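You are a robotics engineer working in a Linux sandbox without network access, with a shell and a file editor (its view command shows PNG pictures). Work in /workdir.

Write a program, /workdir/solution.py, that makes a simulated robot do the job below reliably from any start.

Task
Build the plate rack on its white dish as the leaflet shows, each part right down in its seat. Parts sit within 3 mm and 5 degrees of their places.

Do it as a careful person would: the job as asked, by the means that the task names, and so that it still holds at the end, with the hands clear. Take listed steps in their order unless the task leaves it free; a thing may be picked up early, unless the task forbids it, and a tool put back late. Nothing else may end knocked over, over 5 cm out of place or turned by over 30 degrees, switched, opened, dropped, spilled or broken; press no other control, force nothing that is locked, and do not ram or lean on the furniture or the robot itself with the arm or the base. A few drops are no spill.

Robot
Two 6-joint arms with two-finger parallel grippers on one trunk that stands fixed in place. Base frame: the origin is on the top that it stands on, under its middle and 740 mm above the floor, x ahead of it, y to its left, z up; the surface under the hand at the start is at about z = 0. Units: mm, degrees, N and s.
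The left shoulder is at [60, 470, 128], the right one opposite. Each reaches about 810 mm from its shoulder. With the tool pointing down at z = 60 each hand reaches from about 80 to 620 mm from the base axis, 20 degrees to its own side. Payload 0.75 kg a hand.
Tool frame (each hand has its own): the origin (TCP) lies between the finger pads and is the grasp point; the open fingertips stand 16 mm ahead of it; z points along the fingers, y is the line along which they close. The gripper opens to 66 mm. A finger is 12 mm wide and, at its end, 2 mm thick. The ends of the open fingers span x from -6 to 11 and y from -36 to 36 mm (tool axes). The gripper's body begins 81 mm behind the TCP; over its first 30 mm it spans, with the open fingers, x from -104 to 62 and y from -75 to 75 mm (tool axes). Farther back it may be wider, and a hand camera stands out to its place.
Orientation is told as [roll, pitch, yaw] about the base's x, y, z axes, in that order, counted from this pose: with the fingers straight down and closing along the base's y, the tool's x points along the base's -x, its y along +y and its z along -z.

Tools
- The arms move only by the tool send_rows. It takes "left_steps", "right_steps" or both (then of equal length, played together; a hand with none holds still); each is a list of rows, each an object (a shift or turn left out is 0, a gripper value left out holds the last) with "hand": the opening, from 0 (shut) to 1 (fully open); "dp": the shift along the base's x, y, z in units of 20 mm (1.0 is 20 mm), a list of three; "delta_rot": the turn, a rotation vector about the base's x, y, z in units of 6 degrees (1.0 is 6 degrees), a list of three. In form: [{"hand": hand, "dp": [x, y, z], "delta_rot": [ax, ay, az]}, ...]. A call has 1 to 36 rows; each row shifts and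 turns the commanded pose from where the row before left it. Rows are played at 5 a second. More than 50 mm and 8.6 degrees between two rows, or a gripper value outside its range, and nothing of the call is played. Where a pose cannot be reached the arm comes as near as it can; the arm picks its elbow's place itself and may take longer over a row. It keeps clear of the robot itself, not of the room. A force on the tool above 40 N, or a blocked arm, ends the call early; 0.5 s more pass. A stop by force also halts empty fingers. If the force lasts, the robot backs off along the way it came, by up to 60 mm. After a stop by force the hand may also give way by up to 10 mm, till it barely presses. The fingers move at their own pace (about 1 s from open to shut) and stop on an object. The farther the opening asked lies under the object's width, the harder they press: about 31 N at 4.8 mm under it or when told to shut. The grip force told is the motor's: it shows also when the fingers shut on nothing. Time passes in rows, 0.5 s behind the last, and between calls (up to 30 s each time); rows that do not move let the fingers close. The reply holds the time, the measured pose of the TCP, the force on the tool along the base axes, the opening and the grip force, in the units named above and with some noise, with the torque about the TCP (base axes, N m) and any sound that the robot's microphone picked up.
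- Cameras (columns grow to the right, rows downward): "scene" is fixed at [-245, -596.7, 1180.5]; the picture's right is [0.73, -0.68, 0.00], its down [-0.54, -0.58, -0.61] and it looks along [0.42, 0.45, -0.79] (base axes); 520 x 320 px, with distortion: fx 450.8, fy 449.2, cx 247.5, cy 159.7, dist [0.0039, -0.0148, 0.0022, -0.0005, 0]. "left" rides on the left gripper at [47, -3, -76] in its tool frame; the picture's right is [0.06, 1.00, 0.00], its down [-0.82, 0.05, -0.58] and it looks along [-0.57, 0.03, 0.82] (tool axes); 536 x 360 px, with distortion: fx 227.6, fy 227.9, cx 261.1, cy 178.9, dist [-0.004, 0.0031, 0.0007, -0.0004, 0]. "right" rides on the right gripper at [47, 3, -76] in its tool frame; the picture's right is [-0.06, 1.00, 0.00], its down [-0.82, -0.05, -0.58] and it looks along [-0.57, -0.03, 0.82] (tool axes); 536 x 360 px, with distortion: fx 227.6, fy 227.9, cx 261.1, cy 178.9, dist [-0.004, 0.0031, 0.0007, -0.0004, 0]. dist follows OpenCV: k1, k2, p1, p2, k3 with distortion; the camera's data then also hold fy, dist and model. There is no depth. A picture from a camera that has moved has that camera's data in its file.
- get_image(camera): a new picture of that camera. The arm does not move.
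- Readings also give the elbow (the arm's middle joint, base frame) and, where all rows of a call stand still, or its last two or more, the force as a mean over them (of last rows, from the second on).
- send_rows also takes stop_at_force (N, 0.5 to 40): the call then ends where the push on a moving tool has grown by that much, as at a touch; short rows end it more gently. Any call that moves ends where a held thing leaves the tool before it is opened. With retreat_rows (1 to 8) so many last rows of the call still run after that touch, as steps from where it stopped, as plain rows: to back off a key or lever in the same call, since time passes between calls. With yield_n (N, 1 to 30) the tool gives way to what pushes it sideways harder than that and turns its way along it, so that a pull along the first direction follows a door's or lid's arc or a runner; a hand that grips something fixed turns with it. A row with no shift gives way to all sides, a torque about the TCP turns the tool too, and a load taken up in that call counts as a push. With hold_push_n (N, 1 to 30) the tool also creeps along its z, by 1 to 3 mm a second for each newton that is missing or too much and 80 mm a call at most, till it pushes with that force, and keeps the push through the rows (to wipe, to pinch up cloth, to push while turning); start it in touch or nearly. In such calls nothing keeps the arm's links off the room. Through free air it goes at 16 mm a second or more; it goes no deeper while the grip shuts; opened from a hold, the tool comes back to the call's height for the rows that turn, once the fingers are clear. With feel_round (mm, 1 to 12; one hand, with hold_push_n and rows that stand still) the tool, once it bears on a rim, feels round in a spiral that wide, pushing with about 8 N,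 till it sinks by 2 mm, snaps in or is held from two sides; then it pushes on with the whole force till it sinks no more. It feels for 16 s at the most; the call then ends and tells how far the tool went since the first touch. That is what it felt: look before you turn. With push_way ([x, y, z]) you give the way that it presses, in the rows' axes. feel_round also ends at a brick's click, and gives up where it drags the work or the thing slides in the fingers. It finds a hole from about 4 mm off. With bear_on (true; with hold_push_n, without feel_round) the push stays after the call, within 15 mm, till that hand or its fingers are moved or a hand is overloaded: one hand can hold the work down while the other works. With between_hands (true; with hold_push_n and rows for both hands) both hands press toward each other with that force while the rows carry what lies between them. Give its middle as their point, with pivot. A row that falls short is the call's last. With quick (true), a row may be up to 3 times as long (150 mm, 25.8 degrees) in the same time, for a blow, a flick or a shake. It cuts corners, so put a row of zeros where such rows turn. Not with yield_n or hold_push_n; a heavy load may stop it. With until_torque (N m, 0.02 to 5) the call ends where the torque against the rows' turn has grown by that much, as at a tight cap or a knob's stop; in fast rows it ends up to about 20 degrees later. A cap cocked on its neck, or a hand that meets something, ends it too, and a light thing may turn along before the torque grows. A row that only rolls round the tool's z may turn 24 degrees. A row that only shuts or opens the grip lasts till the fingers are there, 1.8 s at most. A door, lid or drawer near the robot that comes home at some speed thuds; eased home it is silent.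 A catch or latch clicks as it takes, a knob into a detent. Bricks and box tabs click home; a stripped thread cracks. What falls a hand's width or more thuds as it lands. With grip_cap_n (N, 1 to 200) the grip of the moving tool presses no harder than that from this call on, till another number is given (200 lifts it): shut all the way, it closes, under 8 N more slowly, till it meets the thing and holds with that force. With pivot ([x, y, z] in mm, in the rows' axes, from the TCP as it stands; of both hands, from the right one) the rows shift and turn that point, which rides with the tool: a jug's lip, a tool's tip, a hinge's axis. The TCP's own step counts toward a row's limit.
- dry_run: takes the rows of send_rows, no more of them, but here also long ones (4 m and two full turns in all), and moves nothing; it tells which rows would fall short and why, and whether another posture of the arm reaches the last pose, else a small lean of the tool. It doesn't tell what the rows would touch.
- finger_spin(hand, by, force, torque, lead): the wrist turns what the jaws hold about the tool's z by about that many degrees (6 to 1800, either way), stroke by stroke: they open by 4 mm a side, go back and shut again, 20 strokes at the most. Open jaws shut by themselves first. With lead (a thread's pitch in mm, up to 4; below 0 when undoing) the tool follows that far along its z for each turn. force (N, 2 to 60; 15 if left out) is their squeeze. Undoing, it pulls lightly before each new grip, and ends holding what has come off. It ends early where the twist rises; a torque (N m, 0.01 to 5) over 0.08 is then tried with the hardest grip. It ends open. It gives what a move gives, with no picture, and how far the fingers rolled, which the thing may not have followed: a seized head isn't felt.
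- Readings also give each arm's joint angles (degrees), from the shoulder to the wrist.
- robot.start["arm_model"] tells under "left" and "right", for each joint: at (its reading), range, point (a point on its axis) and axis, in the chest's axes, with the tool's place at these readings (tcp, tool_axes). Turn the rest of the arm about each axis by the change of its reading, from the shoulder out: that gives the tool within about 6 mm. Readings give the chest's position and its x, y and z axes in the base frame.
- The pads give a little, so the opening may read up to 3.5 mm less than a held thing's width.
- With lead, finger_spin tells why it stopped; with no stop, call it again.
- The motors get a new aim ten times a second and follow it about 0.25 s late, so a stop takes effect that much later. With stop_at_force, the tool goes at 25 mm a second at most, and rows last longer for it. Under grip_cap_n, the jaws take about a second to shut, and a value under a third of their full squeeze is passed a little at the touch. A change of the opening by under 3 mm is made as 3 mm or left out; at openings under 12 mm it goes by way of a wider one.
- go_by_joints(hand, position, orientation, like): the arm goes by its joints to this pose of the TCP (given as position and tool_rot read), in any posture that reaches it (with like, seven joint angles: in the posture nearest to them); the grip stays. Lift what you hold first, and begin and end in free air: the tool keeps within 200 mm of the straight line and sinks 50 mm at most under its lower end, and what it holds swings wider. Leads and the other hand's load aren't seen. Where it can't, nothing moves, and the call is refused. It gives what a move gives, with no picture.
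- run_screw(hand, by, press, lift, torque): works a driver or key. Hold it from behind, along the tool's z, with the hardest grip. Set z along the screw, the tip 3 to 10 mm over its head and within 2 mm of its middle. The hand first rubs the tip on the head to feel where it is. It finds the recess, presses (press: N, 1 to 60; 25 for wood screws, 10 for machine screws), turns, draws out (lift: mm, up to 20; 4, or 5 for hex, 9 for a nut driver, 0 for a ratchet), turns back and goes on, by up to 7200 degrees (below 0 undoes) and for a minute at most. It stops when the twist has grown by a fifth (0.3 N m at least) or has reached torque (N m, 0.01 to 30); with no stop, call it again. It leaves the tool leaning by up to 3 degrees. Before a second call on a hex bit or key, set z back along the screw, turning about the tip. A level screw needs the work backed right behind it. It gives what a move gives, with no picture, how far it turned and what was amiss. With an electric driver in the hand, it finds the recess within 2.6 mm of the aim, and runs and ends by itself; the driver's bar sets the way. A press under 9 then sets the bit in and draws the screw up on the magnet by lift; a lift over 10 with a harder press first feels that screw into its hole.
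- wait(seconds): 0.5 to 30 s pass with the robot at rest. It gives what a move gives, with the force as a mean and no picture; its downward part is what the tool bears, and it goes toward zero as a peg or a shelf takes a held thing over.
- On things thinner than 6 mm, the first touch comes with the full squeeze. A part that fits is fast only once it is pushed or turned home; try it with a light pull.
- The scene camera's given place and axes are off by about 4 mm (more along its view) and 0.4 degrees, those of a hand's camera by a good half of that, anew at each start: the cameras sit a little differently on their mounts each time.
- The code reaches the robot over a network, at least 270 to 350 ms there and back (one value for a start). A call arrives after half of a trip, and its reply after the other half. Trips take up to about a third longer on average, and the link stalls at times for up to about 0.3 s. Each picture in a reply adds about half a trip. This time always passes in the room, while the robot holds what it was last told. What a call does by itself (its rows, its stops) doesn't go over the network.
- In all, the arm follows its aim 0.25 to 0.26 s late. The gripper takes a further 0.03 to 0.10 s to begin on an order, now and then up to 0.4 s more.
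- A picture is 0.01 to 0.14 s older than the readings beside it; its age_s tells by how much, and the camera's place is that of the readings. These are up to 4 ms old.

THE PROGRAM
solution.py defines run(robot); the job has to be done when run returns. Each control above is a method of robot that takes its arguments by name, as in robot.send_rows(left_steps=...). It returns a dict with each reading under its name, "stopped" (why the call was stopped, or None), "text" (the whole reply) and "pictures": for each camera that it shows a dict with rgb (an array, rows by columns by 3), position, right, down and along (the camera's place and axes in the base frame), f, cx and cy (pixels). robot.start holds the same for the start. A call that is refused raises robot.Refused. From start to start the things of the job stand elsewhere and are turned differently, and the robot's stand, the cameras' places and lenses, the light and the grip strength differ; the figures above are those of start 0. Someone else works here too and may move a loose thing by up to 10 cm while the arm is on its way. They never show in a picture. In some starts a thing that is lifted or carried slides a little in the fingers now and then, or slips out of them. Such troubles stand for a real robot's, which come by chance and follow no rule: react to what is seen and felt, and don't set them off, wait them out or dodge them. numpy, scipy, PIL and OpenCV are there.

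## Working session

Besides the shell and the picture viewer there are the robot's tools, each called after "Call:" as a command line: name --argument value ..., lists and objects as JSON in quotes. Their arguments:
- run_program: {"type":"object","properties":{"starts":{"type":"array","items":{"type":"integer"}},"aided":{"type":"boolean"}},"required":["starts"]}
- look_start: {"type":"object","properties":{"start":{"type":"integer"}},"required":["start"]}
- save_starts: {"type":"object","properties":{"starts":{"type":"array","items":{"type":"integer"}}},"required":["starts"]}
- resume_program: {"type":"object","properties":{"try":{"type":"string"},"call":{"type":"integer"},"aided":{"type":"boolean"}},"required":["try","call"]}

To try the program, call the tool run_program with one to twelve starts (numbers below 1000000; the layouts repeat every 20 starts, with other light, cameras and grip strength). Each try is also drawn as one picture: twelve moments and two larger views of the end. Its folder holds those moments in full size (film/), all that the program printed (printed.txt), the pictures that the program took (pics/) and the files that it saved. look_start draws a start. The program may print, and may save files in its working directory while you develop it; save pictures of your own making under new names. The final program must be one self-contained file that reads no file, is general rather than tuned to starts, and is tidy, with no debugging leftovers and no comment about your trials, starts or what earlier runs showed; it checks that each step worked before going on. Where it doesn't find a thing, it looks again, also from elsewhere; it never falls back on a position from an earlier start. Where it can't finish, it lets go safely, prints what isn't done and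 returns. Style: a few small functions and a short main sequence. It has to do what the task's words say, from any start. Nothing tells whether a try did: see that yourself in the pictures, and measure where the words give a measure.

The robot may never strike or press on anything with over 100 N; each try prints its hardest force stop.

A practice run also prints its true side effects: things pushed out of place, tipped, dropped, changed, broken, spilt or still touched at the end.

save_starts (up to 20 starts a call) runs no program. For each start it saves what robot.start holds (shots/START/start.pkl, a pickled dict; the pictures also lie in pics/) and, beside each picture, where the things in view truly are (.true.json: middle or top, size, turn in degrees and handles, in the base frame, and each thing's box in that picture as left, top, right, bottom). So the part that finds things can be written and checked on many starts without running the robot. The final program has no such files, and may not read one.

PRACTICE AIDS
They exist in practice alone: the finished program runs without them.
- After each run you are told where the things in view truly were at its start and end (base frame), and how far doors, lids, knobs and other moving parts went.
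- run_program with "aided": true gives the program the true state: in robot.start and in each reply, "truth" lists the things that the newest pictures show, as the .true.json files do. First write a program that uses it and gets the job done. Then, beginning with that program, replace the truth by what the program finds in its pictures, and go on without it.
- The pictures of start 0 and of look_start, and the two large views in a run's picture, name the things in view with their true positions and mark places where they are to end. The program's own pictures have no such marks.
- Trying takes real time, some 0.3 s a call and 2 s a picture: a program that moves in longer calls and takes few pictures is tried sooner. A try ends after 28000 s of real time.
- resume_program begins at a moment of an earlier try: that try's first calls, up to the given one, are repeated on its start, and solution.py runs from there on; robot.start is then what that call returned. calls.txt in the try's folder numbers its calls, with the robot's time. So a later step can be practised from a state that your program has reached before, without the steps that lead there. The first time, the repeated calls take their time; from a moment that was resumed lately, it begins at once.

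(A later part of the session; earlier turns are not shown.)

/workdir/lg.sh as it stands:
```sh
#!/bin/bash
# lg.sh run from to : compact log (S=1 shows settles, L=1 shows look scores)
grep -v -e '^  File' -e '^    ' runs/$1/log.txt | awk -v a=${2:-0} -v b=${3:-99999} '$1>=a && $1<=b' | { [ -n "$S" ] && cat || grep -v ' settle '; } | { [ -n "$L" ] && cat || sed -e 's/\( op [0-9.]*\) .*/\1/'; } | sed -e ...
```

Call:
run_program --starts '[101,102,103,105,106,108,109,111,113,116,117,118]' --aided true

```text
start 101: the program ran to its end; ended at 4064 s after 1430 calls; force stops 0; side effects: none; picture: runs/026_start101/film.png
truly, at the start (base frame, mm): cross bar middle [402.0, 363.0, 36.0], turned -89.0 degrees; cross bar middle [476.0, 314.0, 36.0], turned -90.0 degrees; long rail middle [446.0, -1.0, 34.0], turned -90.0 degrees; long rail middle [492.0, -1.0, 34.0], turned -90.0 degrees; plate hoop middle [291.0, 404.0, 69.0], turned -90.0 degrees; plate hoop middle [291.0, 368.0, 69.0], turned -90.0 degrees; plate hoop middle [291.0, 332.0, 69.0], turned -90.0 degrees; plate hoop middle [291.0, 296.0, 69.0], turned -90.0 degrees; plate hoop middle [291.0, 260.0, 69.0], turned -90.0 degrees; plate hoop middle [291.0, 224.0, 69.0], turned -90.0 degrees; glass peg middle [451.0, -239.0, 75.0], turned -90.0 degrees; glass peg middle [451.0, -287.0, 75.0], turned -90.0 degrees; glass peg middle [451.0, -335.0, 75.0], turned -90.0 degrees; glass peg middle [451.0, -383.0, 75.0], turned -90.0 degrees; cutlery cup middle [254.0, -263.0, 59.0], turned -131.0 degrees; cup divider middle [299.0, -366.0, 66.0], turned -90.0 degrees
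truly, at the end (base frame, mm): cross bar middle [307.0, 142.0, 42.0], turned 0.0 degrees; cross bar middle [308.0, -57.0, 42.0], turned 0.0 degrees; long rail middle [262.0, 42.0, 56.0], turned -90.0 degrees; long rail middle [352.0, 42.0, 56.0], turned -90.0 degrees; plate hoop middle [307.0, 87.0, 103.0], turned 90.0 degrees; plate hoop middle [307.0, 27.0, 103.0], turned -90.0 degrees; plate hoop middle [307.0, -3.0, 103.0], turned -89.0 degrees; plate hoop middle [327.0, -116.0, 33.0], turned -122.0 degrees; plate hoop middle [308.0, -32.0, 103.0], turned -90.0 degrees; plate hoop middle [307.0, 58.0, 103.0], turned -90.0 degrees; glass peg middle [228.0, -58.0, 97.0], turned -44.0 degrees; glass peg middle [388.0, -57.0, 97.0], turned -89.0 degrees; glass peg middle [227.0, 142.0, 97.0], turned -142.0 degrees; glass peg middle [387.0, 142.0, 97.0], turned -5.0 degrees; cutlery cup middle [257.0, -261.0, 59.0], turned -131.0 degrees; cup divider middle [301.0, -365.0, 66.0], turned -90.0 degrees
Setback: the bar is not seen where it should be.
staged drop hoop 245
Setback: the held thing left the tool.
Setback: no arm can bring a hoop to its seat.
Setback: no arm can bring a hoop to its seat.
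Setback: no arm can bring a hoop to its seat.
Setback: no arm can bring a hoop to its seat.
Setback: no arm can bring a hoop to its seat.
IMPASSE 482 hoop not set
staged drop peg 524
Setback: the held thing left the tool.
staged drop peg 591
Setback: the held thing left the tool.
Setback: the cup does not go into its seat.
Setback: the cup does not go into its seat.
Setback: the cup does not go into its seat.
Setback: the cup does not go into its seat.
Setback: the cup does not go into its seat.
IMPASSE 1404 cup not set
Setback: the hoop is 1.8 mm and 1.5 degrees off its seat.
Not in its seat: hoop, hoop, cup, divider.
calls 1430 clock 4063.6 cpu 1144

start 102: the program ran to its end; ended at 1389 s after 523 calls; force stops 0; side effects: none; picture: runs/026_start102/film.png
truly, at the start (base frame, mm): cross bar middle [421.0, 314.0, 36.0], turned -90.0 degrees; cross bar middle [476.0, 314.0, 36.0], turned -90.0 degrees; long rail middle [446.0, -1.0, 34.0], turned -90.0 degrees; long rail middle [492.0, -1.0, 34.0], turned -90.0 degrees; plate hoop middle [291.0, 404.0, 69.0], turned -90.0 degrees; plate hoop middle [291.0, 368.0, 69.0], turned -90.0 degrees; plate hoop middle [291.0, 332.0, 69.0], turned -90.0 degrees; plate hoop middle [291.0, 296.0, 69.0], turned -90.0 degrees; plate hoop middle [291.0, 260.0, 69.0], turned -90.0 degrees; plate hoop middle [291.0, 224.0, 69.0], turned -90.0 degrees; glass peg middle [451.0, -239.0, 75.0], turned -90.0 degrees; glass peg middle [451.0, -287.0, 75.0], turned -90.0 degrees; glass peg middle [451.0, -335.0, 75.0], turned -90.0 degrees; glass peg middle [451.0, -383.0, 75.0], turned -90.0 degrees; cutlery cup middle [357.0, -390.0, 59.0], turned -2.0 degrees; cup divider middle [299.0, -366.0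, 66.0], turned -90.0 degrees
truly, at the end (base frame, mm): cross bar middle [305.0, 140.0, 42.0], turned 0.0 degrees; cross bar middle [305.0, -60.0, 42.0], turned 0.0 degrees; long rail middle [260.0, 40.0, 56.0], turned -90.0 degrees; long rail middle [350.0, 40.0, 56.0], turned -90.0 degrees; plate hoop middle [305.0, 85.0, 103.0], turned 90.0 degrees; plate hoop middle [290.0, 46.0, 51.0], turned -25.0 degrees; plate hoop middle [256.0, -283.0, 19.0], turned -68.0 degrees; plate hoop middle [305.0, -8.0, 103.0], turned -90.0 degrees; plate hoop middle [305.0, 55.0, 103.0], turned -90.0 degrees; plate hoop middle [305.0, -35.0, 103.0], turned -90.0 degrees; glass peg middle [451.0, -239.0, 75.0], turned -90.0 degrees; glass peg middle [451.0, -287.0, 75.0], turned -90.0 degrees; cutlery cup middle [357.0, -390.0, 59.0], turned -2.0 degrees; cup divider middle [300.0, -366.0, 66.0], turned -90.0 degrees; coupling nut middle [251.0, -694.0, 31.0], turned -90.0 degrees; slip ring middle [161.0, -694.0, 26.0], turned -90.0 degrees
 that far.
IMPASSE 417 hoop not set
Setback: no arm can bring a hoop to its seat.
A view is left out: the left arm was stopped: stopped in row 35 (left hand): the arm was blocked (hand on something outside); the commanded pose is now the measured one.
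A view is left out: there is no free way for the left arm.
A view is left out: there is no free way for the left arm.
A view is left out: there is no free way for the left arm.
Setback: there is no free way for the left arm.
Setback: there is no free way for the left arm.
Setback: there is no free way for the left arm.
Setback: there is no free way for the left arm.
IMPASSE 523 hoop not set
Setback: there is no free way for the left arm.
Setback: there is no free way for the left arm.
Setback: there is no free way for the left arm.
Setback: there is no free way for the left arm.
Setback: there is no free way for the left arm.
IMPASSE 523 peg not set
Setback: there is no free way for the left arm.
Setback: there is no free way for the left arm.
Setback: there is no free way for the left arm.
Setback: there is no free way for the left arm.
Setback: there is no free way for the left arm.
IMPASSE 523 peg not set
Setback: there is no free way for the left arm.
Setback: there is no free way for the left arm.
Setback: there is no free way for the left arm.
Setback: there is no free way for the left arm.
Setback: there is no free way for the left arm.
IMPASSE 523 peg not set
Setback: there is no free way for the left arm.
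Setback: there is no free way for the left arm.
Setback: there is no free way for the left arm.
Setback: there is no free way for the left arm.
Setback: there is no free way for the left arm.
IMPASSE 523 peg not set
Setback: there is no free way for the left arm.
Setback: there is no free way for the left arm.
Setback: there is no free way for the left arm.
Setback: there is no free way for the left arm.
Setback: there is no free way for the left arm.
IMPASSE 523 cup not set
A view is left out: there is no free way for the left arm.
A view is left out: there is no free way for the left arm.
A view is left out: there is no free way for the left arm.
Setback: the hoop is not seen in its seat.
Setback: the hoop is not seen in its seat.
Setback: the hoop is not seen in its seat.
Setback: the hoop is not seen in its seat.
The left arm is not parked: there is no free way for the left arm.
Not in its seat: hoop, hoop, hoop, hoop, hoop, hoop, peg, peg, peg, peg, cup, divider.
calls 523 clock 1388.3 cpu 485

start 103: the program ran to its end; ended at 2624 s after 1024 calls; force stops 0; side effects: none; picture: runs/026_start103/film.png
truly, at the start (base frame, mm): cross bar middle [421.0, 314.0, 36.0], turned -90.0 degrees; cross bar middle [476.0, 314.0, 36.0], turned -90.0 degrees; long rail middle [446.0, -1.0, 34.0], turned -90.0 degrees; long rail middle [492.0, -1.0, 34.0], turned -90.0 degrees; plate hoop middle [291.0, 404.0, 69.0], turned -90.0 degrees; plate hoop middle [291.0, 368.0, 69.0], turned -90.0 degrees; plate hoop middle [291.0, 332.0, 69.0], turned -90.0 degrees; plate hoop middle [291.0, 296.0, 69.0], turned -90.0 degrees; plate hoop middle [291.0, 260.0, 69.0], turned -90.0 degrees; plate hoop middle [291.0, 224.0, 69.0], turned -90.0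 degrees; glass peg middle [451.0, -239.0, 75.0], turned -90.0 degrees; glass peg middle [451.0, -287.0, 75.0], turned -90.0 degrees; glass peg middle [451.0, -335.0, 75.0], turned -90.0 degrees; glass peg middle [451.0, -383.0, 75.0], turned -90.0 degrees; cutlery cup middle [259.0, -250.0, 59.0], turned 112.0 degrees; cup divider middle [299.0, -366.0, 66.0], turned -90.0 degrees
truly, at the end (base frame, mm): cross bar middle [306.0, -61.0, 42.0], turned 0.0 degrees; cross bar middle [306.0, 139.0, 42.0], turned 0.0 degrees; long rail middle [261.0, 39.0, 56.0], turned -90.0 degrees; long rail middle [351.0, 39.0, 56.0], turned -90.0 degrees; plate hoop middle [306.0, 54.0, 103.0], turned 90.0 degrees; plate hoop middle [306.0, 114.0, 103.0], turned -90.0 degrees; plate hoop middle [306.0, 84.0, 103.0], turned 90.0 degrees; plate hoop middle [307.0, -9.0, 103.0], turned -90.0 degrees; plate hoop middle [306.0, 24.0, 103.0], turned -90.0 degrees; plate hoop middle [307.0, -36.0, 103.0], turned -90.0 degrees; glass peg middle [227.0, -61.0, 97.0], turned 11.0 degrees; glass peg middle [386.0, -61.0, 97.0], turned -90.0 degrees; glass peg middle [226.0, 138.0, 97.0], turned -44.0 degrees; glass peg middle [386.0, 138.0, 97.0], turned -169.0 degrees; cutlery cup middle [307.0, -133.0, 65.0], turned 90.0 degrees; cup divider middle [307.0, -133.0, 76.0], turned -90.0 degrees
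staged drop bar 38
Setback: the held thing left the tool.
staged drop hoop 190
Setback: the held thing left the tool.
Setback: the hoop is held so that the hand has no room at its seat.
staged drop hoop 369
Setback: the held thing left the tool.
Setback: the hoop is 2.4 mm and 2.4 degrees off its seat.
Setback: no arm can bring a hoop to its seat.
Setback: the hoop is held so that the hand has no room at its seat.
Setback: the hoop is held so that the hand has no room at its seat.
Setback: the hoop is 3.5 mm and 3.8 degrees off its seat.
staged drop peg 726
Setback: the held thing left the tool.
staged drop peg 910
Setback: the held thing left the tool.
Setback: the hoop is 3.2 mm and 3.7 degrees off its seat.
Not in its seat: hoop.
calls 1024 clock 2623.7 cpu 685

start 105: the program ran to its end; ended at 2464 s after 951 calls; force stops 0; side effects: none; picture: runs/026_start105/film.png
truly, at the start (base frame, mm): cross bar middle [421.0, 314.0, 36.0], turned -90.0 degrees; cross bar middle [476.0, 314.0, 36.0], turned -90.0 degrees; long rail middle [446.0, -1.0, 34.0], turned -90.0 degrees; long rail middle [492.0, -1.0, 34.0], turned -90.0 degrees; plate hoop middle [291.0, 404.0, 69.0], turned -90.0 degrees; plate hoop middle [291.0, 368.0, 69.0], turned -90.0 degrees; plate hoop middle [291.0, 332.0, 69.0], turned -90.0 degrees; plate hoop middle [291.0, 296.0, 69.0], turned -90.0 degrees; plate hoop middle [291.0, 260.0, 69.0], turned -90.0 degrees; plate hoop middle [291.0, 224.0, 69.0], turned -90.0 degrees; glass peg middle [451.0, -239.0, 75.0], turned -90.0 degrees; glass peg middle [451.0, -287.0, 75.0], turned -90.0 degrees; glass peg middle [451.0, -335.0, 75.0], turned -90.0 degrees; glass peg middle [451.0, -383.0, 75.0], turned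 -90.0 degrees; cutlery cup middle [199.0, -277.0, 59.0], turned -141.0 degrees; cup divider middle [299.0, -366.0, 66.0], turned -90.0 degrees
truly, at the end (base frame, mm): cross bar middle [307.0, 140.0, 42.0], turned 0.0 degrees; cross bar middle [307.0, -61.0, 42.0], turned 0.0 degrees; long rail middle [262.0, 39.0, 56.0], turned -90.0 degrees; long rail middle [352.0, 39.0, 56.0], turned -90.0 degrees; plate hoop middle [429.0, 345.0, 19.0], turned -126.0 degrees; plate hoop middle [307.0, -8.0, 103.0], turned -90.0 degrees; plate hoop middle [307.0, -38.0, 103.0], turned -90.0 degrees; plate hoop middle [308.0, 85.0, 103.0], turned 90.0 degrees; plate hoop middle [307.0, 24.0, 103.0], turned -90.0 degrees; plate hoop middle [307.0, 55.0, 103.0], turned -90.0 degrees; glass peg middle [227.0, -61.0, 97.0], turned -90.0 degrees; glass peg middle [386.0, -61.0, 97.0], turned -90.0 degrees; glass peg middle [227.0, 139.0, 97.0], turned -94.0 degrees; glass peg middle [387.0, 140.0, 97.0], turned -45.0 degrees; cutlery cup middle [307.0, -133.0, 65.0], turned 90.0 degrees; cup divider middle [307.0, -132.0, 76.0], turned -90.0 degrees
staged drop hoop 248
Setback: the held thing left the tool.
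Setback: the hoop is 3.0 mm and 3.3 degrees off its seat.
staged drop hoop 327
Setback: the held thing left the tool.
Setback: the right arm cannot reach that far.
Setback: the hoop is not seen where it should be.
staged drop hoop 543
Setback: the held thing left the tool.
Setback: the hoop is 1.9 mm and 1.9 degrees off its seat.
Setback: no arm can bring a hoop to its seat.
Setback: no arm can bring a hoop to its seat.
Setback: no arm can bring a hoop to its seat.
Setback: no arm can bring a hoop to its seat.
Setback: no arm can bring a hoop to its seat.
IMPASSE 635 hoop not set
staged drop peg 737
Setback: the held thing left the tool.
Setback: the left arm cannot reach that far.
Setback: the cup is not seen where it should be.
staged drop cup 868
Setback: the held thing left the tool.
Setback: the hoop is 2.6 mm and 4.0 degrees off its seat.
Setback: the hoop is 3.1 mm and 3.4 degrees off its seat.
Not in its seat: hoop, hoop, hoop.
calls 951 clock 2463.8 cpu 498

start 106: the program ran to its end; ended at 2542 s after 1009 calls; force stops 1, the hardest at 41 N; side effects: none; picture: runs/026_start106/film.png
truly, at the start (base frame, mm): cross bar middle [397.0, 334.0, 36.0], turned 112.0 degrees; cross bar middle [476.0, 314.0, 36.0], turned -90.0 degrees; long rail middle [446.0, -1.0, 34.0], turned -90.0 degrees; long rail middle [492.0, -1.0, 34.0], turned -90.0 degrees; plate hoop middle [291.0, 404.0, 69.0], turned -90.0 degrees; plate hoop middle [291.0, 368.0, 69.0], turned -90.0 degrees; plate hoop middle [291.0, 332.0, 69.0], turned -90.0 degrees; plate hoop middle [291.0, 296.0, 69.0], turned -90.0 degrees; plate hoop middle [291.0, 260.0, 69.0], turned -90.0 degrees; plate hoop middle [291.0, 224.0, 69.0], turned -90.0 degrees; glass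 peg middle [451.0, -239.0, 75.0], turned -90.0 degrees; glass peg middle [451.0, -287.0, 75.0], turned -90.0 degrees; glass peg middle [451.0, -335.0, 75.0], turned -90.0 degrees; glass peg middle [451.0, -383.0, 75.0], turned -90.0 degrees; cutlery cup middle [205.0, -267.0, 59.0], turned -114.0 degrees; cup divider middle [299.0, -366.0, 66.0], turned -90.0 degrees
truly, at the end (base frame, mm): cross bar middle [306.0, 139.0, 42.0], turned 0.0 degrees; cross bar middle [305.0, -60.0, 42.0], turned 0.0 degrees; long rail middle [260.0, 39.0, 56.0], turned -90.0 degrees; long rail middle [350.0, 40.0, 56.0], turned -90.0 degrees; plate hoop middle [306.0, 112.0, 103.0], turned -90.0 degrees; plate hoop middle [305.0, -5.0, 103.0], turned -90.0 degrees; plate hoop middle [305.0, -35.0, 103.0], turned -90.0 degrees; plate hoop middle [305.0, 25.0, 103.0], turned -90.0 degrees; plate hoop middle [305.0, 55.0, 103.0], turned -90.0 degrees; plate hoop middle [305.0, 85.0, 103.0], turned -90.0 degrees; glass peg middle [225.0, -60.0, 97.0], turned 126.0 degrees; glass peg middle [385.0, -60.0, 97.0], turned -168.0 degrees; glass peg middle [226.0, 139.0, 97.0], turned -40.0 degrees; glass peg middle [385.0, 140.0, 97.0], turned 57.0 degrees; cutlery cup middle [305.0, -133.0, 65.0], turned -90.0 degrees; cup divider middle [305.0, -133.0, 76.0], turned -90.0 degrees
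staged drop hoop 293
Setback: the held thing left the tool.
Setback: the hoop is 2.4 mm and 2.5 degrees off its seat.
staged drop hoop 373
Setback: the held thing left the tool.
Setback: the hoop is not seen where it should be.
Setback: no arm can bring a hoop to its seat.
Setback: the left arm was stopped: stopped in row 5 (left hand): the force on t.
Setback: the hoop is 3.6 mm and 3.7 degrees off its seat.
IMPASSE 593 hoop not set
staged drop peg 606
Setback: the held thing left the tool.
staged drop peg 818
Setback: the held thing left the tool.
staged drop peg 879
Setback: the held thing left the tool.
Setback: the cup is not seen where it should be.
Not in its seat: hoop.
calls 1009 clock 2541.9 cpu 553

start 108: the program ran to its end; ended at 5824 s after 2176 calls; force stops 1, the hardest at 42 N; side effects: none; picture: runs/026_start108/film.png
truly, at the start (base frame, mm): cross bar middle [421.0, 314.0, 36.0], turned -90.0 degrees; cross bar middle [501.0, 369.0, 36.0], turned 96.0 degrees; long rail middle [446.0, -1.0, 34.0], turned -90.0 degrees; long rail middle [492.0, -1.0, 34.0], turned -90.0 degrees; plate hoop middle [291.0, 404.0, 69.0], turned -90.0 degrees; plate hoop middle [291.0, 368.0, 69.0], turned -90.0 degrees; plate hoop middle [291.0, 332.0, 69.0], turned -90.0 degrees; plate hoop middle [291.0, 296.0, 69.0], turned -90.0 degrees; plate hoop middle [291.0, 260.0, 69.0], turned -90.0 degrees; plate hoop middle [291.0, 224.0, 69.0], turned -90.0 degrees; glass peg middle [451.0, -239.0, 75.0], turned -90.0 degrees; glass peg middle [451.0, -287.0, 75.0], turned -90.0 degrees; glass peg middle [451.0, -335.0, 75.0], turned -90.0 degrees; glass peg middle [451.0, -383.0, 75.0], turned -90.0 degrees; cutlery cup middle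 [211.0, -342.0, 59.0], turned -40.0 degrees; cup divider middle [299.0, -366.0, 66.0], turned -90.0 degrees
truly, at the end (base frame, mm): cross bar middle [315.0, 145.0, 39.0], turned -5.0 degrees; cross bar middle [303.0, 22.0, 49.0], turned -150.0 degrees; long rail middle [255.0, 97.0, 51.0], turned -88.0 degrees; long rail middle [504.0, -13.0, 34.0], turned -88.0 degrees; plate hoop middle [291.0, 404.0, 69.0], turned -90.0 degrees; plate hoop middle [291.0, 368.0, 69.0], turned -90.0 degrees; plate hoop middle [291.0, 332.0, 69.0], turned -90.0 degrees; plate hoop middle [291.0, 296.0, 69.0], turned -90.0 degrees; plate hoop middle [291.0, 260.0, 69.0], turned -90.0 degrees; plate hoop middle [291.0, 225.0, 70.0], turned -90.0 degrees; glass peg middle [221.0, -59.0, 77.0], turned -39.0 degrees; glass peg middle [211.0, 31.0, 71.0], turned 21.0 degrees; cutlery cup middle [211.0, -342.0, 59.0], turned -40.0 degrees; cup divider middle [301.0, -366.0, 66.0], turned -90.0 degrees; coupling nut middle [251.0, -694.0, 31.0], turned -90.0 degrees; slip ring middle [161.0, -694.0, 26.0], turned -90.0 degrees
Setback: the rail is not seen where it should be.
Setback: the rail is 4.3 mm and 0.9 degrees off its seat.
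Setback: the rail is 5.2 mm and 1.0 degrees off its seat.
Setback: the rail does not go into its seat.
Setback: the rail is not seen where it should be.
IMPASSE 591 rail not set
Setback: the dish is not seen where it was.
Setback: the dish is not seen where it was.
Setback: the rail is not seen where it should be.
Setback: the rail is not seen where it should be.
Setback: the rail does not go into its seat.
IMPASSE 1108 rail not set
Setback: the peg does not go into its seat.
Setback: the peg does not go into its seat.
Setback: the peg does not go into its seat.
Setback: the peg does not go into its seat.
Setback: the peg has slipped in the fingers.
IMPASSE 1818 peg not set
Setback: the peg is 4.9 mm and 4.6 degrees off its seat.
Setback: the peg is not seen where it should be.
Setback: the dish is not seen where it was.
Setback: the dish is not seen where it was.
Setback: the dish is not seen where it was.
IMPASSE 2010 peg not set
Setback: no arm can bring a peg to its seat.
A view is left out: the left arm was stopped: stopped in row 9 (left hand): the arm was blocked (upper arm on something outside); the commanded pose is now the measured one.
Setback: no arm can bring a peg to its seat.
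Setback: no arm can bring a peg to its seat.
Setback: no arm can bring a peg to its seat.
Setback: no arm can bring a peg to its seat.
IMPASSE 2148 peg not set
Setback: no arm can bring a peg to its seat.
A view is left out: the left arm was stopped: stopped in row 32 (left hand): the arm was blocked (upper arm on something outside); the commanded pose is now the measured one.
EXC 2176 IndexError('index -1 is out of bounds for axis 0 with size 0')
calls 2176 clock 5824.2 cpu 1121

start 109: the program ran to its end; ended at 1411 s after 506 calls; force stops 0; side effects: none; picture: runs/026_start109/film.png
truly, at the start (base frame, mm): cross bar middle [416.0, 292.0, 36.0], turned -107.0 degrees; cross bar middle [476.0, 314.0, 36.0], turned -90.0 degrees; long rail middle [446.0, -1.0, 34.0], turned -90.0 degrees; long rail middle [492.0, -1.0, 34.0], turned -90.0 degrees; plate hoop middle [291.0, 404.0, 69.0], turned -90.0 degrees; plate hoop middle [291.0, 368.0, 69.0], turned -90.0 degrees; plate hoop middle [291.0, 332.0, 69.0], turned -90.0 degrees; plate hoop middle [291.0, 296.0, 69.0], turned -90.0 degrees; plate hoop middle [291.0, 260.0, 69.0], turned -90.0 degrees; plate hoop middle [291.0, 224.0, 69.0], turned -90.0 degrees; glass peg middle [451.0, -239.0, 75.0], turned -90.0 degrees; glass peg middle [451.0, -287.0, 75.0], turned -90.0 degrees; glass peg middle [451.0, -335.0, 75.0], turned -90.0 degrees; glass peg middle [451.0, -383.0, 75.0], turned -90.0 degrees; cutlery cup middle [211.0, -290.0, 59.0], turned 102.0 degrees; cup divider middle [299.0, -366.0, 66.0], turned -90.0 degrees
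truly, at the end (base frame, mm): cross bar middle [306.0, -60.0, 42.0], turned 180.0 degrees; cross bar middle [306.0, 140.0, 42.0], turned 0.0 degrees; long rail middle [260.0, 41.0, 56.0], turned -90.0 degrees; long rail middle [351.0, 40.0, 64.0], turned -90.0 degrees; plate hoop middle [291.0, 404.0, 69.0], turned -90.0 degrees; plate hoop middle [291.0, 368.0, 69.0], turned -90.0 degrees; plate hoop middle [291.0, 332.0, 69.0], turned -90.0 degrees; plate hoop middle [291.0, 296.0, 69.0], turned -90.0 degrees; plate hoop middle [291.0, 260.0, 69.0], turned -90.0 degrees; plate hoop middle [291.0, 224.0, 69.0], turned -90.0 degrees; glass peg middle [225.0, -60.0, 97.0], turned -90.0 degrees; glass peg middle [385.0, -60.0, 97.0], turned -91.0 degrees; glass peg middle [226.0, 141.0, 97.0], turned -170.0 degrees; glass peg middle [386.0, 140.0, 97.0], turned 0.0 degrees; cutlery cup middle [306.0, -132.0, 65.0], turned 90.0 degrees; cup divider middle [306.0, -133.0, 76.0], turned -90.0 degrees
staged drop bar 40
Setback: the held thing left the tool.
staged drop bar 100
Setback: the held thing left the tool.
staged drop rail 205
Setback: the held thing left the tool.
IMPASSE 253 rail not found (practice limit)
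staged drop peg 325
Setback: the held thing left the tool.
Not in its seat: rail, hoop, hoop, hoop, hoop, hoop, hoop.
calls 506 clock 1410.5 cpu 348

start 111: the program ran to its end; ended at 814 s after 282 calls; force stops 0; side effects: none; picture: runs/026_start111/film.png
truly, at the start (base frame, mm): cross bar middle [423.0, 362.0, 36.0], turned -96.0 degrees; cross bar middle [478.0, 296.0, 36.0], turned 88.0 degrees; long rail middle [446.0, -1.0, 34.0], turned -90.0 degrees; long rail middle [492.0, -1.0, 34.0], turned -90.0 degrees; plate hoop middle [291.0, 404.0, 69.0], turned -90.0 degrees; plate hoop middle [291.0, 368.0, 69.0], turned -90.0 degrees; plate hoop middle [291.0, 332.0, 69.0], turned -90.0 degrees; plate hoop middle [291.0, 296.0, 69.0], turned -90.0 degrees; plate hoop middle [291.0, 260.0, 69.0], turned -90.0 degrees; plate hoop middle [291.0, 224.0, 69.0], turned -90.0 degrees; glass peg middle [451.0, -239.0, 75.0], turned -90.0 degrees; glass peg middle [451.0, -287.0, 75.0], turned -90.0 degrees; glass peg middle [451.0, -335.0, 75.0], turned -90.0 degrees; glass peg middle [451.0, -383.0, 75.0], turned -90.0 degrees; cutlery cup middle [290.0, -278.0, 59.0], turned -105.0 degrees; cup divider middle [299.0, -366.0, 66.0], turned -90.0 degrees
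truly, at the end (base frame, mm): cross bar middle [427.0, 365.0, 36.0], turned -96.0 degrees; cross bar middle [335.0, 77.0, 117.0], turned -157.0 degrees; long rail middle [446.0, -1.0, 34.0], turned -90.0 degrees; long rail middle [492.0, -1.0, 34.0], turned -90.0 degrees; plate hoop middle [291.0, 404.0, 69.0], turned -90.0 degrees; plate hoop middle [291.0, 368.0, 69.0], turned -90.0 degrees; plate hoop middle [291.0, 332.0, 69.0], turned -90.0 degrees; plate hoop middle [291.0, 296.0, 69.0], turned -90.0 degrees; plate hoop middle [291.0, 260.0, 69.0], turned -90.0 degrees; plate hoop middle [291.0, 224.0, 69.0], turned -90.0 degrees; glass peg middle [451.0, -239.0, 75.0], turned -90.0 degrees; glass peg middle [451.0, -287.0, 75.0], turned -90.0 degrees; glass peg middle [451.0, -335.0, 75.0], turned -90.0 degrees; glass peg middle [451.0, -383.0, 75.0], turned -90.0 degrees; cutlery cup middle [304.0, -130.0, 65.0], turned 90.0 degrees; cup divider middle [303.0, -131.0, 76.0], turned -90.0 degrees
Setback: the bar is not seen in its seat.
Setback: the bar is not seen where it should be.
Setback: there is no free way for the left arm.
Setback: there is no free way for the left arm.
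Setback: the left arm cannot reach that place.
IMPASSE 203 bar not set
Setback: the left arm cannot reach that place.
Setback: the left arm cannot reach that place.
Setback: the left arm cannot reach that place.
Setback: the left arm cannot reach that place.
Setback: the left arm cannot reach that place.
IMPASSE 203 bar not set
Setback: the cup is not seen where it should be.
Not in its seat: bar, bar, rail, rail, hoop, hoop, hoop, hoop, hoop, hoop, peg, peg, peg, peg.
calls 282 clock 813.7 cpu 317

start 113: the program ran to its end; ended at 1864 s after 775 calls; force stops 0; side effects: none; picture: runs/026_start113/film.png
truly, at the start (base frame, mm): cross bar middle [390.0, 307.0, 36.0], turned -76.0 degrees; cross bar middle [500.0, 262.0, 36.0], turned -87.0 degrees; long rail middle [446.0, -1.0, 34.0], turned -90.0 degrees; long rail middle [492.0, -1.0, 34.0], turned -90.0 degrees; plate hoop middle [291.0, 404.0, 69.0], turned -90.0 degrees; plate hoop middle [291.0, 368.0, 69.0], turned -90.0 degrees; plate hoop middle [291.0, 332.0, 69.0], turned -90.0 degrees; plate hoop middle [291.0, 296.0, 69.0], turned -90.0 degrees; plate hoop middle [291.0, 260.0, 69.0], turned -90.0 degrees; plate hoop middle [291.0, 224.0, 69.0], turned -90.0 degrees; glass peg middle [451.0, -239.0, 75.0], turned -90.0 degrees; glass peg middle [451.0, -287.0, 75.0], turned -90.0 degrees; glass peg middle [451.0, -335.0, 75.0], turned -90.0 degrees; glass peg middle [451.0, -383.0, 75.0], turned -90.0 degrees; cutlery cup middle [230.0, -279.0, 59.0], turned -9.0 degrees; cup divider middle [299.0, -366.0, 66.0], turned -90.0 degrees
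truly, at the end (base frame, mm): cross bar middle [305.0, 140.0, 42.0], turned 180.0 degrees; cross bar middle [305.0, -60.0, 42.0], turned 0.0 degrees; long rail middle [260.0, 40.0, 56.0], turned -90.0 degrees; long rail middle [350.0, 40.0, 56.0], turned -90.0 degrees; plate hoop middle [304.0, 115.0, 103.0], turned 90.0 degrees; plate hoop middle [305.0, -5.0, 103.0], turned 90.0 degrees; plate hoop middle [304.0, -35.0, 103.0], turned -89.0 degrees; plate hoop middle [305.0, 25.0, 103.0], turned -90.0 degrees; plate hoop middle [304.0, 55.0, 103.0], turned -90.0 degrees; plate hoop middle [304.0, 85.0, 103.0], turned -90.0 degrees; glass peg middle [225.0, -60.0, 97.0], turned -46.0 degrees; glass peg middle [385.0, -60.0, 97.0], turned -90.0 degrees; glass peg middle [225.0, 140.0, 97.0], turned -89.0 degrees; glass peg middle [385.0, 139.0, 97.0], turned -35.0 degrees; cutlery cup middle [305.0, -133.0, 65.0], turned -90.0 degrees; cup divider middle [305.0, -133.0, 76.0], turned -90.0 degrees
staged drop rail 138
Setback: the held thing left the tool.
Setback: the rail is 4.1 mm and 1.4 degrees off its seat.
staged drop hoop 286
Setback: the held thing left the tool.
staged drop peg 484
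Setback: the held thing left the tool.
staged drop cup 691
Setback: the held thing left the tool.
The rack is built.
calls 775 clock 1864.2 cpu 333

start 116: the program ran to its end; ended at 801 s after 311 calls; force stops 0; side effects: none; picture: runs/026_start116/film.png
truly, at the start (base frame, mm): cross bar middle [426.0, 292.0, 36.0], turned 101.0 degrees; cross bar middle [476.0, 314.0, 36.0], turned -90.0 degrees; long rail middle [446.0, -1.0, 34.0], turned -90.0 degrees; long rail middle [492.0, -1.0, 34.0], turned -90.0 degrees; plate hoop middle [291.0, 404.0, 69.0], turned -90.0 degrees; plate hoop middle [291.0, 368.0, 69.0], turned -90.0 degrees; plate hoop middle [291.0, 332.0, 69.0], turned -90.0 degrees; plate hoop middle [291.0, 296.0, 69.0], turned -90.0 degrees; plate hoop middle [291.0, 260.0, 69.0], turned -90.0 degrees; plate hoop middle [291.0, 224.0, 69.0], turned -90.0 degrees; glass peg middle [451.0, -239.0, 75.0], turned -90.0 degrees; glass peg middle [451.0, -287.0, 75.0], turned -90.0 degrees; glass peg middle [451.0, -335.0, 75.0], turned -90.0 degrees; glass peg middle [451.0, -383.0, 75.0], turned -90.0 degrees; cutlery cup middle [203.0, -292.0, 59.0], turned 154.0 degrees; cup divider middle [299.0, -366.0, 66.0], turned -90.0 degrees
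truly, at the end (base frame, mm): cross bar middle [406.0, 254.0, 111.0], turned 71.0 degrees; cross bar middle [306.0, -61.0, 42.0], turned 0.0 degrees; long rail middle [446.0, -1.0, 34.0], turned -90.0 degrees; long rail middle [492.0, -1.0, 34.0], turned -90.0 degrees; plate hoop middle [291.0, 404.0, 69.0], turned -90.0 degrees; plate hoop middle [291.0, 368.0, 69.0], turned -90.0 degrees; plate hoop middle [291.0, 332.0, 69.0], turned -90.0 degrees; plate hoop middle [291.0, 296.0, 69.0], turned -90.0 degrees; plate hoop middle [291.0, 260.0, 69.0], turned -90.0 degrees; plate hoop middle [291.0, 224.0, 69.0], turned -90.0 degrees; glass peg middle [451.0, -239.0, 75.0], turned -90.0 degrees; glass peg middle [451.0, -287.0, 75.0], turned -90.0 degrees; glass peg middle [227.0, -62.0, 97.0], turned -45.0 degrees; glass peg middle [386.0, -61.0, 97.0], turned -33.0 degrees; cutlery cup middle [306.0, -133.0, 65.0], turned 90.0 degrees; cup divider middle [306.0, -133.0, 76.0], turned -90.0 degrees
staged drop bar 71
Setback: the held thing left the tool.
Setback: the left arm cannot reach that place.
Setback: the left arm cannot reach that place.
Setback: the left arm cannot reach that place.
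Setback: the left arm was stopped: stopped in row 7 (left hand): the arm was bl.
IMPASSE 147 bar not set
staged drop peg 160
Setback: the held thing left the tool.
Not in its seat: bar, rail, rail, hoop, hoop, hoop, hoop, hoop, hoop, peg, peg.
calls 311 clock 801.3 cpu 343

start 117: the program ran to its end; ended at 3137 s after 1399 calls; force stops 0; side effects: none; picture: runs/026_start117/film.png
truly, at the start (base frame, mm): cross bar middle [394.0, 362.0, 36.0], turned -90.0 degrees; cross bar middle [500.0, 340.0, 36.0], turned -99.0 degrees; long rail middle [446.0, -1.0, 34.0], turned -90.0 degrees; long rail middle [492.0, -1.0, 34.0], turned -90.0 degrees; plate hoop middle [291.0, 404.0, 69.0], turned -90.0 degrees; plate hoop middle [291.0, 368.0, 69.0], turned -90.0 degrees; plate hoop middle [291.0, 332.0, 69.0], turned -90.0 degrees; plate hoop middle [291.0, 296.0, 69.0], turned -90.0 degrees; plate hoop middle [291.0, 260.0, 69.0], turned -90.0 degrees; plate hoop middle [291.0, 224.0, 69.0], turned -90.0 degrees; glass peg middle [451.0, -239.0, 75.0], turned -90.0 degrees; glass peg middle [451.0, -287.0, 75.0], turned -90.0 degrees; glass peg middle [451.0, -335.0, 75.0], turned -90.0 degrees; glass peg middle [451.0, -383.0, 75.0], turned -90.0 degrees; cutlery cup middle [249.0, -267.0, 59.0], turned -124.0 degrees; cup divider middle [299.0, -366.0, 66.0], turned -90.0 degrees
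truly, at the end (base frame, mm): cross bar middle [302.0, 140.0, 42.0], turned 1.0 degrees; cross bar middle [305.0, -59.0, 42.0], turned -179.0 degrees; long rail middle [259.0, 40.0, 56.0], turned -89.0 degrees; long rail middle [349.0, 41.0, 56.0], turned -89.0 degrees; plate hoop middle [304.0, 83.0, 103.0], turned 91.0 degrees; plate hoop middle [303.0, 55.0, 103.0], turned -89.0 degrees; plate hoop middle [304.0, -2.0, 103.0], turned -89.0 degrees; plate hoop middle [304.0, -32.0, 103.0], turned -89.0 degrees; plate hoop middle [303.0, 28.0, 103.0], turned -89.0 degrees; plate hoop middle [303.0, 116.0, 103.0], turned -89.0 degrees; glass peg middle [386.0, -59.0, 97.0], turned -105.0 degrees; glass peg middle [223.0, 139.0, 97.0], turned -52.0 degrees; glass peg middle [225.0, -60.0, 97.0], turned -101.0 degrees; glass peg middle [382.0, 142.0, 97.0], turned 3.0 degrees; cutlery cup middle [306.0, -132.0, 65.0], turned -89.0 degrees; cup divider middle [306.0, -133.0, 76.0], turned -89.0 degrees
staged drop hoop 287
Setback: the held thing left the tool.
staged drop hoop 382
Setback: the held thing left the tool.
Setback: the hoop is 2.1 mm and 2.4 degrees off its seat.
staged drop peg 568
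Setback: the held thing left the tool.
Setback: the peg does not go into its seat.
Setback: the peg does not go into its seat.
staged drop peg 1076
Setback: the held thing left the tool.
staged drop peg 1137
Setback: the held thing left the tool.
Setback: the hoop is 3.2 mm and 3.1 degrees off its seat.
Setback: the hoop is 3.1 mm and 3.4 degrees off its seat.
Setback: the hoop is 2.9 mm and 3.4 degrees off its seat.
Setback: the hoop is 3.1 mm and 3.3 degrees off its seat.
Not in its seat: hoop, hoop, hoop, hoop.
calls 1399 clock 3136.8 cpu 620

start 118: the program ran to its end; ended at 2087 s after 871 calls; force stops 0; side effects: none; picture: runs/026_start118/film.png
truly, at the start (base frame, mm): cross bar middle [415.0, 352.0, 36.0], turned 84.0 degrees; cross bar middle [499.0, 314.0, 36.0], turned -94.0 degrees; long rail middle [446.0, -1.0, 34.0], turned -90.0 degrees; long rail middle [492.0, -1.0, 34.0], turned -90.0 degrees; plate hoop middle [291.0, 404.0, 69.0], turned -90.0 degrees; plate hoop middle [291.0, 368.0, 69.0], turned -90.0 degrees; plate hoop middle [291.0, 332.0, 69.0], turned -90.0 degrees; plate hoop middle [291.0, 296.0, 69.0], turned -90.0 degrees; plate hoop middle [291.0, 260.0, 69.0], turned -90.0 degrees; plate hoop middle [291.0, 224.0, 69.0], turned -90.0 degrees; glass peg middle [451.0, -239.0, 75.0], turned -90.0 degrees; glass peg middle [451.0, -287.0, 75.0], turned -90.0 degrees; glass peg middle [451.0, -335.0, 75.0], turned -90.0 degrees; glass peg middle [451.0, -383.0, 75.0], turned -90.0 degrees; cutlery cup middle [376.0, -415.0, 59.0], turned 20.0 degrees; cup divider middle [299.0, -366.0, 66.0], turned -90.0 degrees
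truly, at the end (base frame, mm): cross bar middle [305.0, 140.0, 42.0], turned -180.0 degrees; cross bar middle [306.0, -60.0, 42.0], turned 0.0 degrees; long rail middle [260.0, 40.0, 56.0], turned -90.0 degrees; long rail middle [350.0, 40.0, 56.0], turned -90.0 degrees; plate hoop middle [305.0, 115.0, 103.0], turned 90.0 degrees; plate hoop middle [305.0, 25.0, 103.0], turned -90.0 degrees; plate hoop middle [305.0, -35.0, 103.0], turned -89.0 degrees; plate hoop middle [305.0, -5.0, 103.0], turned -89.0 degrees; plate hoop middle [305.0, 55.0, 103.0], turned -89.0 degrees; plate hoop middle [305.0, 85.0, 103.0], turned -89.0 degrees; glass peg middle [386.0, -60.0, 97.0], turned -90.0 degrees; glass peg middle [225.0, 140.0, 97.0], turned -46.0 degrees; glass peg middle [226.0, -60.0, 97.0], turned -65.0 degrees; glass peg middle [386.0, 140.0, 97.0], turned -11.0 degrees; cutlery cup middle [305.0, -133.0, 65.0], turned 90.0 degrees; cup divider middle [305.0, -133.0, 76.0], turned -90.0 degrees
staged drop hoop 204
Setback: the held thing left the tool.
staged drop peg 399
Setback: the held thing left the tool.
staged drop peg 493
Setback: the held thing left the tool.
staged drop divider 670
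Setback: the held thing left the tool.
Setback: the divider is not seen where it should be.
Setback: the divider is not seen where it should be.
Setback: the divider is not seen where it should be.
The rack is built.
calls 871 clock 2087.0 cpu 373
```

```bash
cd /workdir; W=230 ./lg.sh 026_start111 26 75 | grep -v -e ' sink ' -e 'travel room' | head -60; echo; W=230 ./lg.sh 026_start108 26 215 | grep -e '===' -e SETBACK -e check -e '> find' -e guess | head -40
```

```text
26 65 guess dish 0.16 307 [313.9 5.6 0.8 2.2 -1.9 -0.2]
26 65 guess dish 0.1 12 [314.2 84.9 6.7 -3 1.3 179.6]
26 65 guess dish 0.09 296 [316.4 24.6 8.9 4.3 -3 0.1]
26 65 guess dish 0.08 101 [324.8 33.2 13.8 7.5 -6.9 2.4]
26 65 guess dish 0.08 305 [316.2 7.1 9.1 1.9 -2.1 -0.1]
26 65 guess dish 0.06 -57 [411.2 -168.9 10.3 2.9 -4.3 -90.4]
26 65 guess dish 0.06 -49 [413.5 -155.7 19.4 1.5 0.5 -90.1]
26 65 guess dish 0.02 148 [310.3 28.6 7.7 7 1.6 -2.4]
26 65 guess dish 0.29 516 [306.4 -6.4 11.9 -0.8 -0.3 1.5]
26 65 guess dish 0.22 515 [302.2 -8.3 11.7 -1.3 0.6 1.4]
26 65 guess dish 0.19 514 [297.7 -8.2 12.3 -1.9 0.3 1.4]
26 65 guess dish 0.15 208 [304.4 71.6 10.6 0.6 0.3 -178.5]
26 65 guess dish 0.12 516 [296.3 -3.9 9.1 -0.5 0.6 1.7]
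26 65 guess dish 0.11 516 [306.3 -6.4 11.9 -0.8 -0.3 1.5]
26 65 guess dish 0.1 512 [298.6 -10.8 14.3 -2.8 0 1.2]
26 65 guess dish 0.05 -287 [250.2 -163.7 21.5 -14.7 -1.1 -178.5]
26 65 guess dish 0.05 516 [302.1 -8.2 11.6 -1.3 0.7 1.4]
26 65 guess hoop stand 0.3 545 [290.7 314.5 15.3 -0 -0.6 -179.7]
26 65 guess hoop stand 0.29 545 [290.9 312.1 15.9 0.7 -0.9 -180 ]
26 65 guess hoop stand 0.29 541 [290.9 312 16.1 -0.7 1 -0 ]
26 65 guess hoop stand 0.23 353 [290.8 347.3 16 -1.3 1 -0.1]
26 65 guess hoop stand 0.08 547 [289.9 313.2 16.6 0.5 0.4 -179.4]
26 65 guess hoop stand 0.07 542 [290.7 314.3 15.4 0 0.7 0.3]
26 65 guess peg stand 0.35 272 [453.3 -312.5 17.6 -0 -0 -89.8]
26 65 guess peg stand 0.33 271 [453.4 -312.2 16.3 0.2 0.1 -89.9]
26 65 guess peg stand 0.3 269 [453.3 -312.3 16.1 0.6 -0 -90 ]
26 65 guess peg stand 0.21 82 [453.2 -266 18 -0 -0.7 -89.9]
26 65 guess peg stand 0.2 80 [453.4 -359.1 17.7 0.1 -0.8 90.1]
26 65 guess peg stand 0.18 75 [453.4 -264.4 16 0.6 -0.1 -90 ]
26 65 guess peg stand 0.16 80 [453.5 -360.3 15.9 -0.6 0.1 90 ]
26 65 guess peg stand 0.15 13 [452.4 -219.7 19.2 0.1 0.2 90.7]
26 65 guess peg stand 0.09 -71 [486.3 427.9 15.2 -2.2 -0.1 86.6]
26 65 guess cup 0.32 354 [292.6 -280.4 15.2 0.8 0.4 165.1]
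26 65 guess cup 0.24 355 [292.7 -278.8 15 -0 0 165.2]
26 65 guess cup 0.22 355 [292.6 -280.4 15.5 0 0 165.4]
26 65 guess cup 0.09 353 [293.3 -279.7 14.9 0.1 0.8 165.1]
26 65 guess cup 0.09 354 [292.5 -278.5 14.8 -0.1 -0.1 165.4]
26 65 guess cup 0.09 4 [246.9 -311 5.7 0.4 1.2 -104.3]
26 65 guess cup 0.08 -58 [273.4 -340.9 14.1 4.3 -1.1 164.4]
26 65 guess cup 0.07 -5 [332.2 -264.6 17.4 0.9 5.3 75.5]
26 65 guess cup 0.06 -23 [332.5 -250.9 2.6 -8.1 -0.2 -105.1]
26 65 guess rail 0.48 552 [495 -1.2 15.9 1.1 -0.1 -89.9]
26 65 guess rail 0.46 488 [447.1 -1 16.1 1.9 0 90.1]
26 65 guess rail 0.43 543 [495.5 -2.5 14.7 1.6 -0.4 -89.9]
26 65 guess rail 0.41 551 [494.7 0.3 15.3 -0.6 -0.4 90.4]
26 65 guess rail 0.41 158 [497.2 81.7 18.8 6.9 -2.8 -89.8]
26 65 guess rail 0.4 33 [480.1 303.2 29.3 -2.4 5.2 87.8]
26 65 guess rail 0.4 216 [497.4 49.4 21.2 7.5 -3.3 -90 ]
26 65 guess rail 0.39 21 [478.5 270.3 31.4 1.6 1.4 -91.7]
26 65 guess bar 0.46 252 [479.4 298.4 18.3 0.6 0.8 -91.8]
26 65 guess bar 0.45 92 [446.3 26.2 5.3 1.4 0.1 90.1]
26 65 guess bar 0.44 91 [445.4 -20.8 15.8 -4.2 -3.2 -89.3]
26 65 guess bar 0.44 293 [423.9 364.3 18.5 0.2 1.1 -95.5]
26 65 guess bar 0.43 59 [443.1 -44.9 11 -6.6 4.3 -90.2]
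26 65 guess bar 0.41 84 [444.6 17.5 17.1 4.9 -3.1 89.9]
26 65 guess bar 0.41 293 [423.4 363.2 16 -0.2 0.1 84.8]
26 65 guess bar 0.38 121 [446.1 -26.5 -2.7 -1.7 -0.8 -89.6]
26 65 guess bar 0.37 35 [445.1 80.4 17.2 -3.9 1.6 -89.8]
26 65 guess bar 0.37 48 [480.4 277.1 16.4 2.7 -1.6 -92 ]
26 65 guess rail 0.48 487 [447.2 -1.7 15.4 -1.4 -0.3 -89.8]

26 64 guess dish 0.25 270 [296 12.4 7.9 0.9 -1.4 -4.3]
26 64 guess dish 0.23 275 [304.2 -8.1 13.1 -1 -1.5 -3.6]
26 64 guess dish 0.11 267 [295.8 12.1 7.4 0.8 -1.3 -4.3]
26 64 guess dish 0.1 -34 [216.9 -47.4 27 8.1 -5.3 67.6]
26 64 guess dish 0.08 271 [304.3 -8.1 13.1 -1 -1.5 -3.6]
26 64 guess dish 0.13 462 [314.7 -5.8 0.4 -3.2 -0.8 -1.7]
26 64 guess dish 0.12 446 [318.4 -29.4 -0.2 -6.9 -1.4 -1.7]
26 64 guess dish 0.1 23 [336.3 238.6 7.7 7.1 4.8 176.3]
26 64 guess dish 0.09 -27 [321.4 40.6 2.7 6.1 0.9 178.7]
26 64 guess dish 0.08 -43 [330.5 33 9 7 4.9 175.6]
26 64 guess dish 0.06 20 [343.7 239 8.9 6.1 9.4 172.6]
26 64 guess dish 0.06 20 [343.7 230.9 12.7 8.4 7.9 173.9]
26 64 guess dish 0.05 -140 [184.5 -41.9 16.5 -0.9 0.2 88.7]
26 64 guess hoop stand 0.32 552 [288.7 316.8 15.7 0 0.8 0.4]
26 64 guess hoop stand 0.3 533 [289 314 15.3 0.7 -0 -179.7]
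26 64 guess hoop stand 0.24 358 [288.8 348.9 14.6 -1.2 0.1 0.2]
26 64 guess hoop stand 0.23 547 [288.9 314 15.5 -0.7 0.2 0.2]
26 64 guess hoop stand 0.13 535 [289.4 318.9 16.1 -0.9 0.2 -179.7]
26 64 guess peg stand 0.35 269 [453.4 -309.8 18.5 0.3 0 -89.6]
26 64 guess peg stand 0.33 269 [453.6 -309 17.1 0.3 -0.2 -89.7]
26 64 guess peg stand 0.32 267 [453.2 -309.2 15.6 -0.6 0.1 90.2]
26 64 guess peg stand 0.23 54 [453.2 -256.9 14.9 -0.4 -0.9 90.3]
26 64 guess peg stand 0.18 93 [453.3 -357.6 15.9 0.7 -0.4 -90.1]
26 64 guess peg stand 0.14 59 [452.8 -261.4 15.9 -0.7 0.1 90.2]
26 64 guess peg stand 0.1 -40 [445.7 -19.8 13.6 -0.5 2.3 -89.5]
26 64 guess peg stand 0.1 -106 [445.7 -179.8 10.5 6 -2.4 91.6]
26 64 guess peg stand 0.1 63 [453 -265.1 19.1 0.3 -1.7 -89.6]
26 64 guess cup 0.32 242 [213.1 -341.2 14.7 0 0.1 -129.3]
26 64 guess cup 0.23 243 [213.5 -340.3 14.4 -0 -0.2 -129.3]
26 64 guess cup 0.22 243 [212.6 -341.2 14.6 0.3 0.2 50.7]
26 64 guess cup 0.06 240 [211.3 -341.7 14.1 -0.7 -1 -129.2]
26 64 guess cup 0.05 -3 [209.3 -290.6 23.5 -1.7 -1 140.3]
26 64 guess cup 0.05 237 [211.7 -340.4 14 0 0.5 50.4]
26 64 guess cup 0.04 241 [209.5 -340.7 15.8 -0.9 -0.6 -127.9]
26 64 guess cup 0.03 1 [265.3 -339.5 11.8 -0.3 -0 141 ]
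26 64 guess rail 0.46 541 [493.7 2.2 16 1.2 0.1 -89.6]
26 64 guess rail 0.45 537 [493.9 1.6 17 -1.4 0.1 90.5]
26 64 guess rail 0.44 534 [494.2 0.8 14.7 -1.8 0.2 90.3]
26 64 guess rail 0.44 332 [496.1 26.8 20.9 -6.3 1.1 90.4]
26 64 guess rail 0.43 495 [445.8 1.8 15.9 1.7 -0.1 90.3]
```

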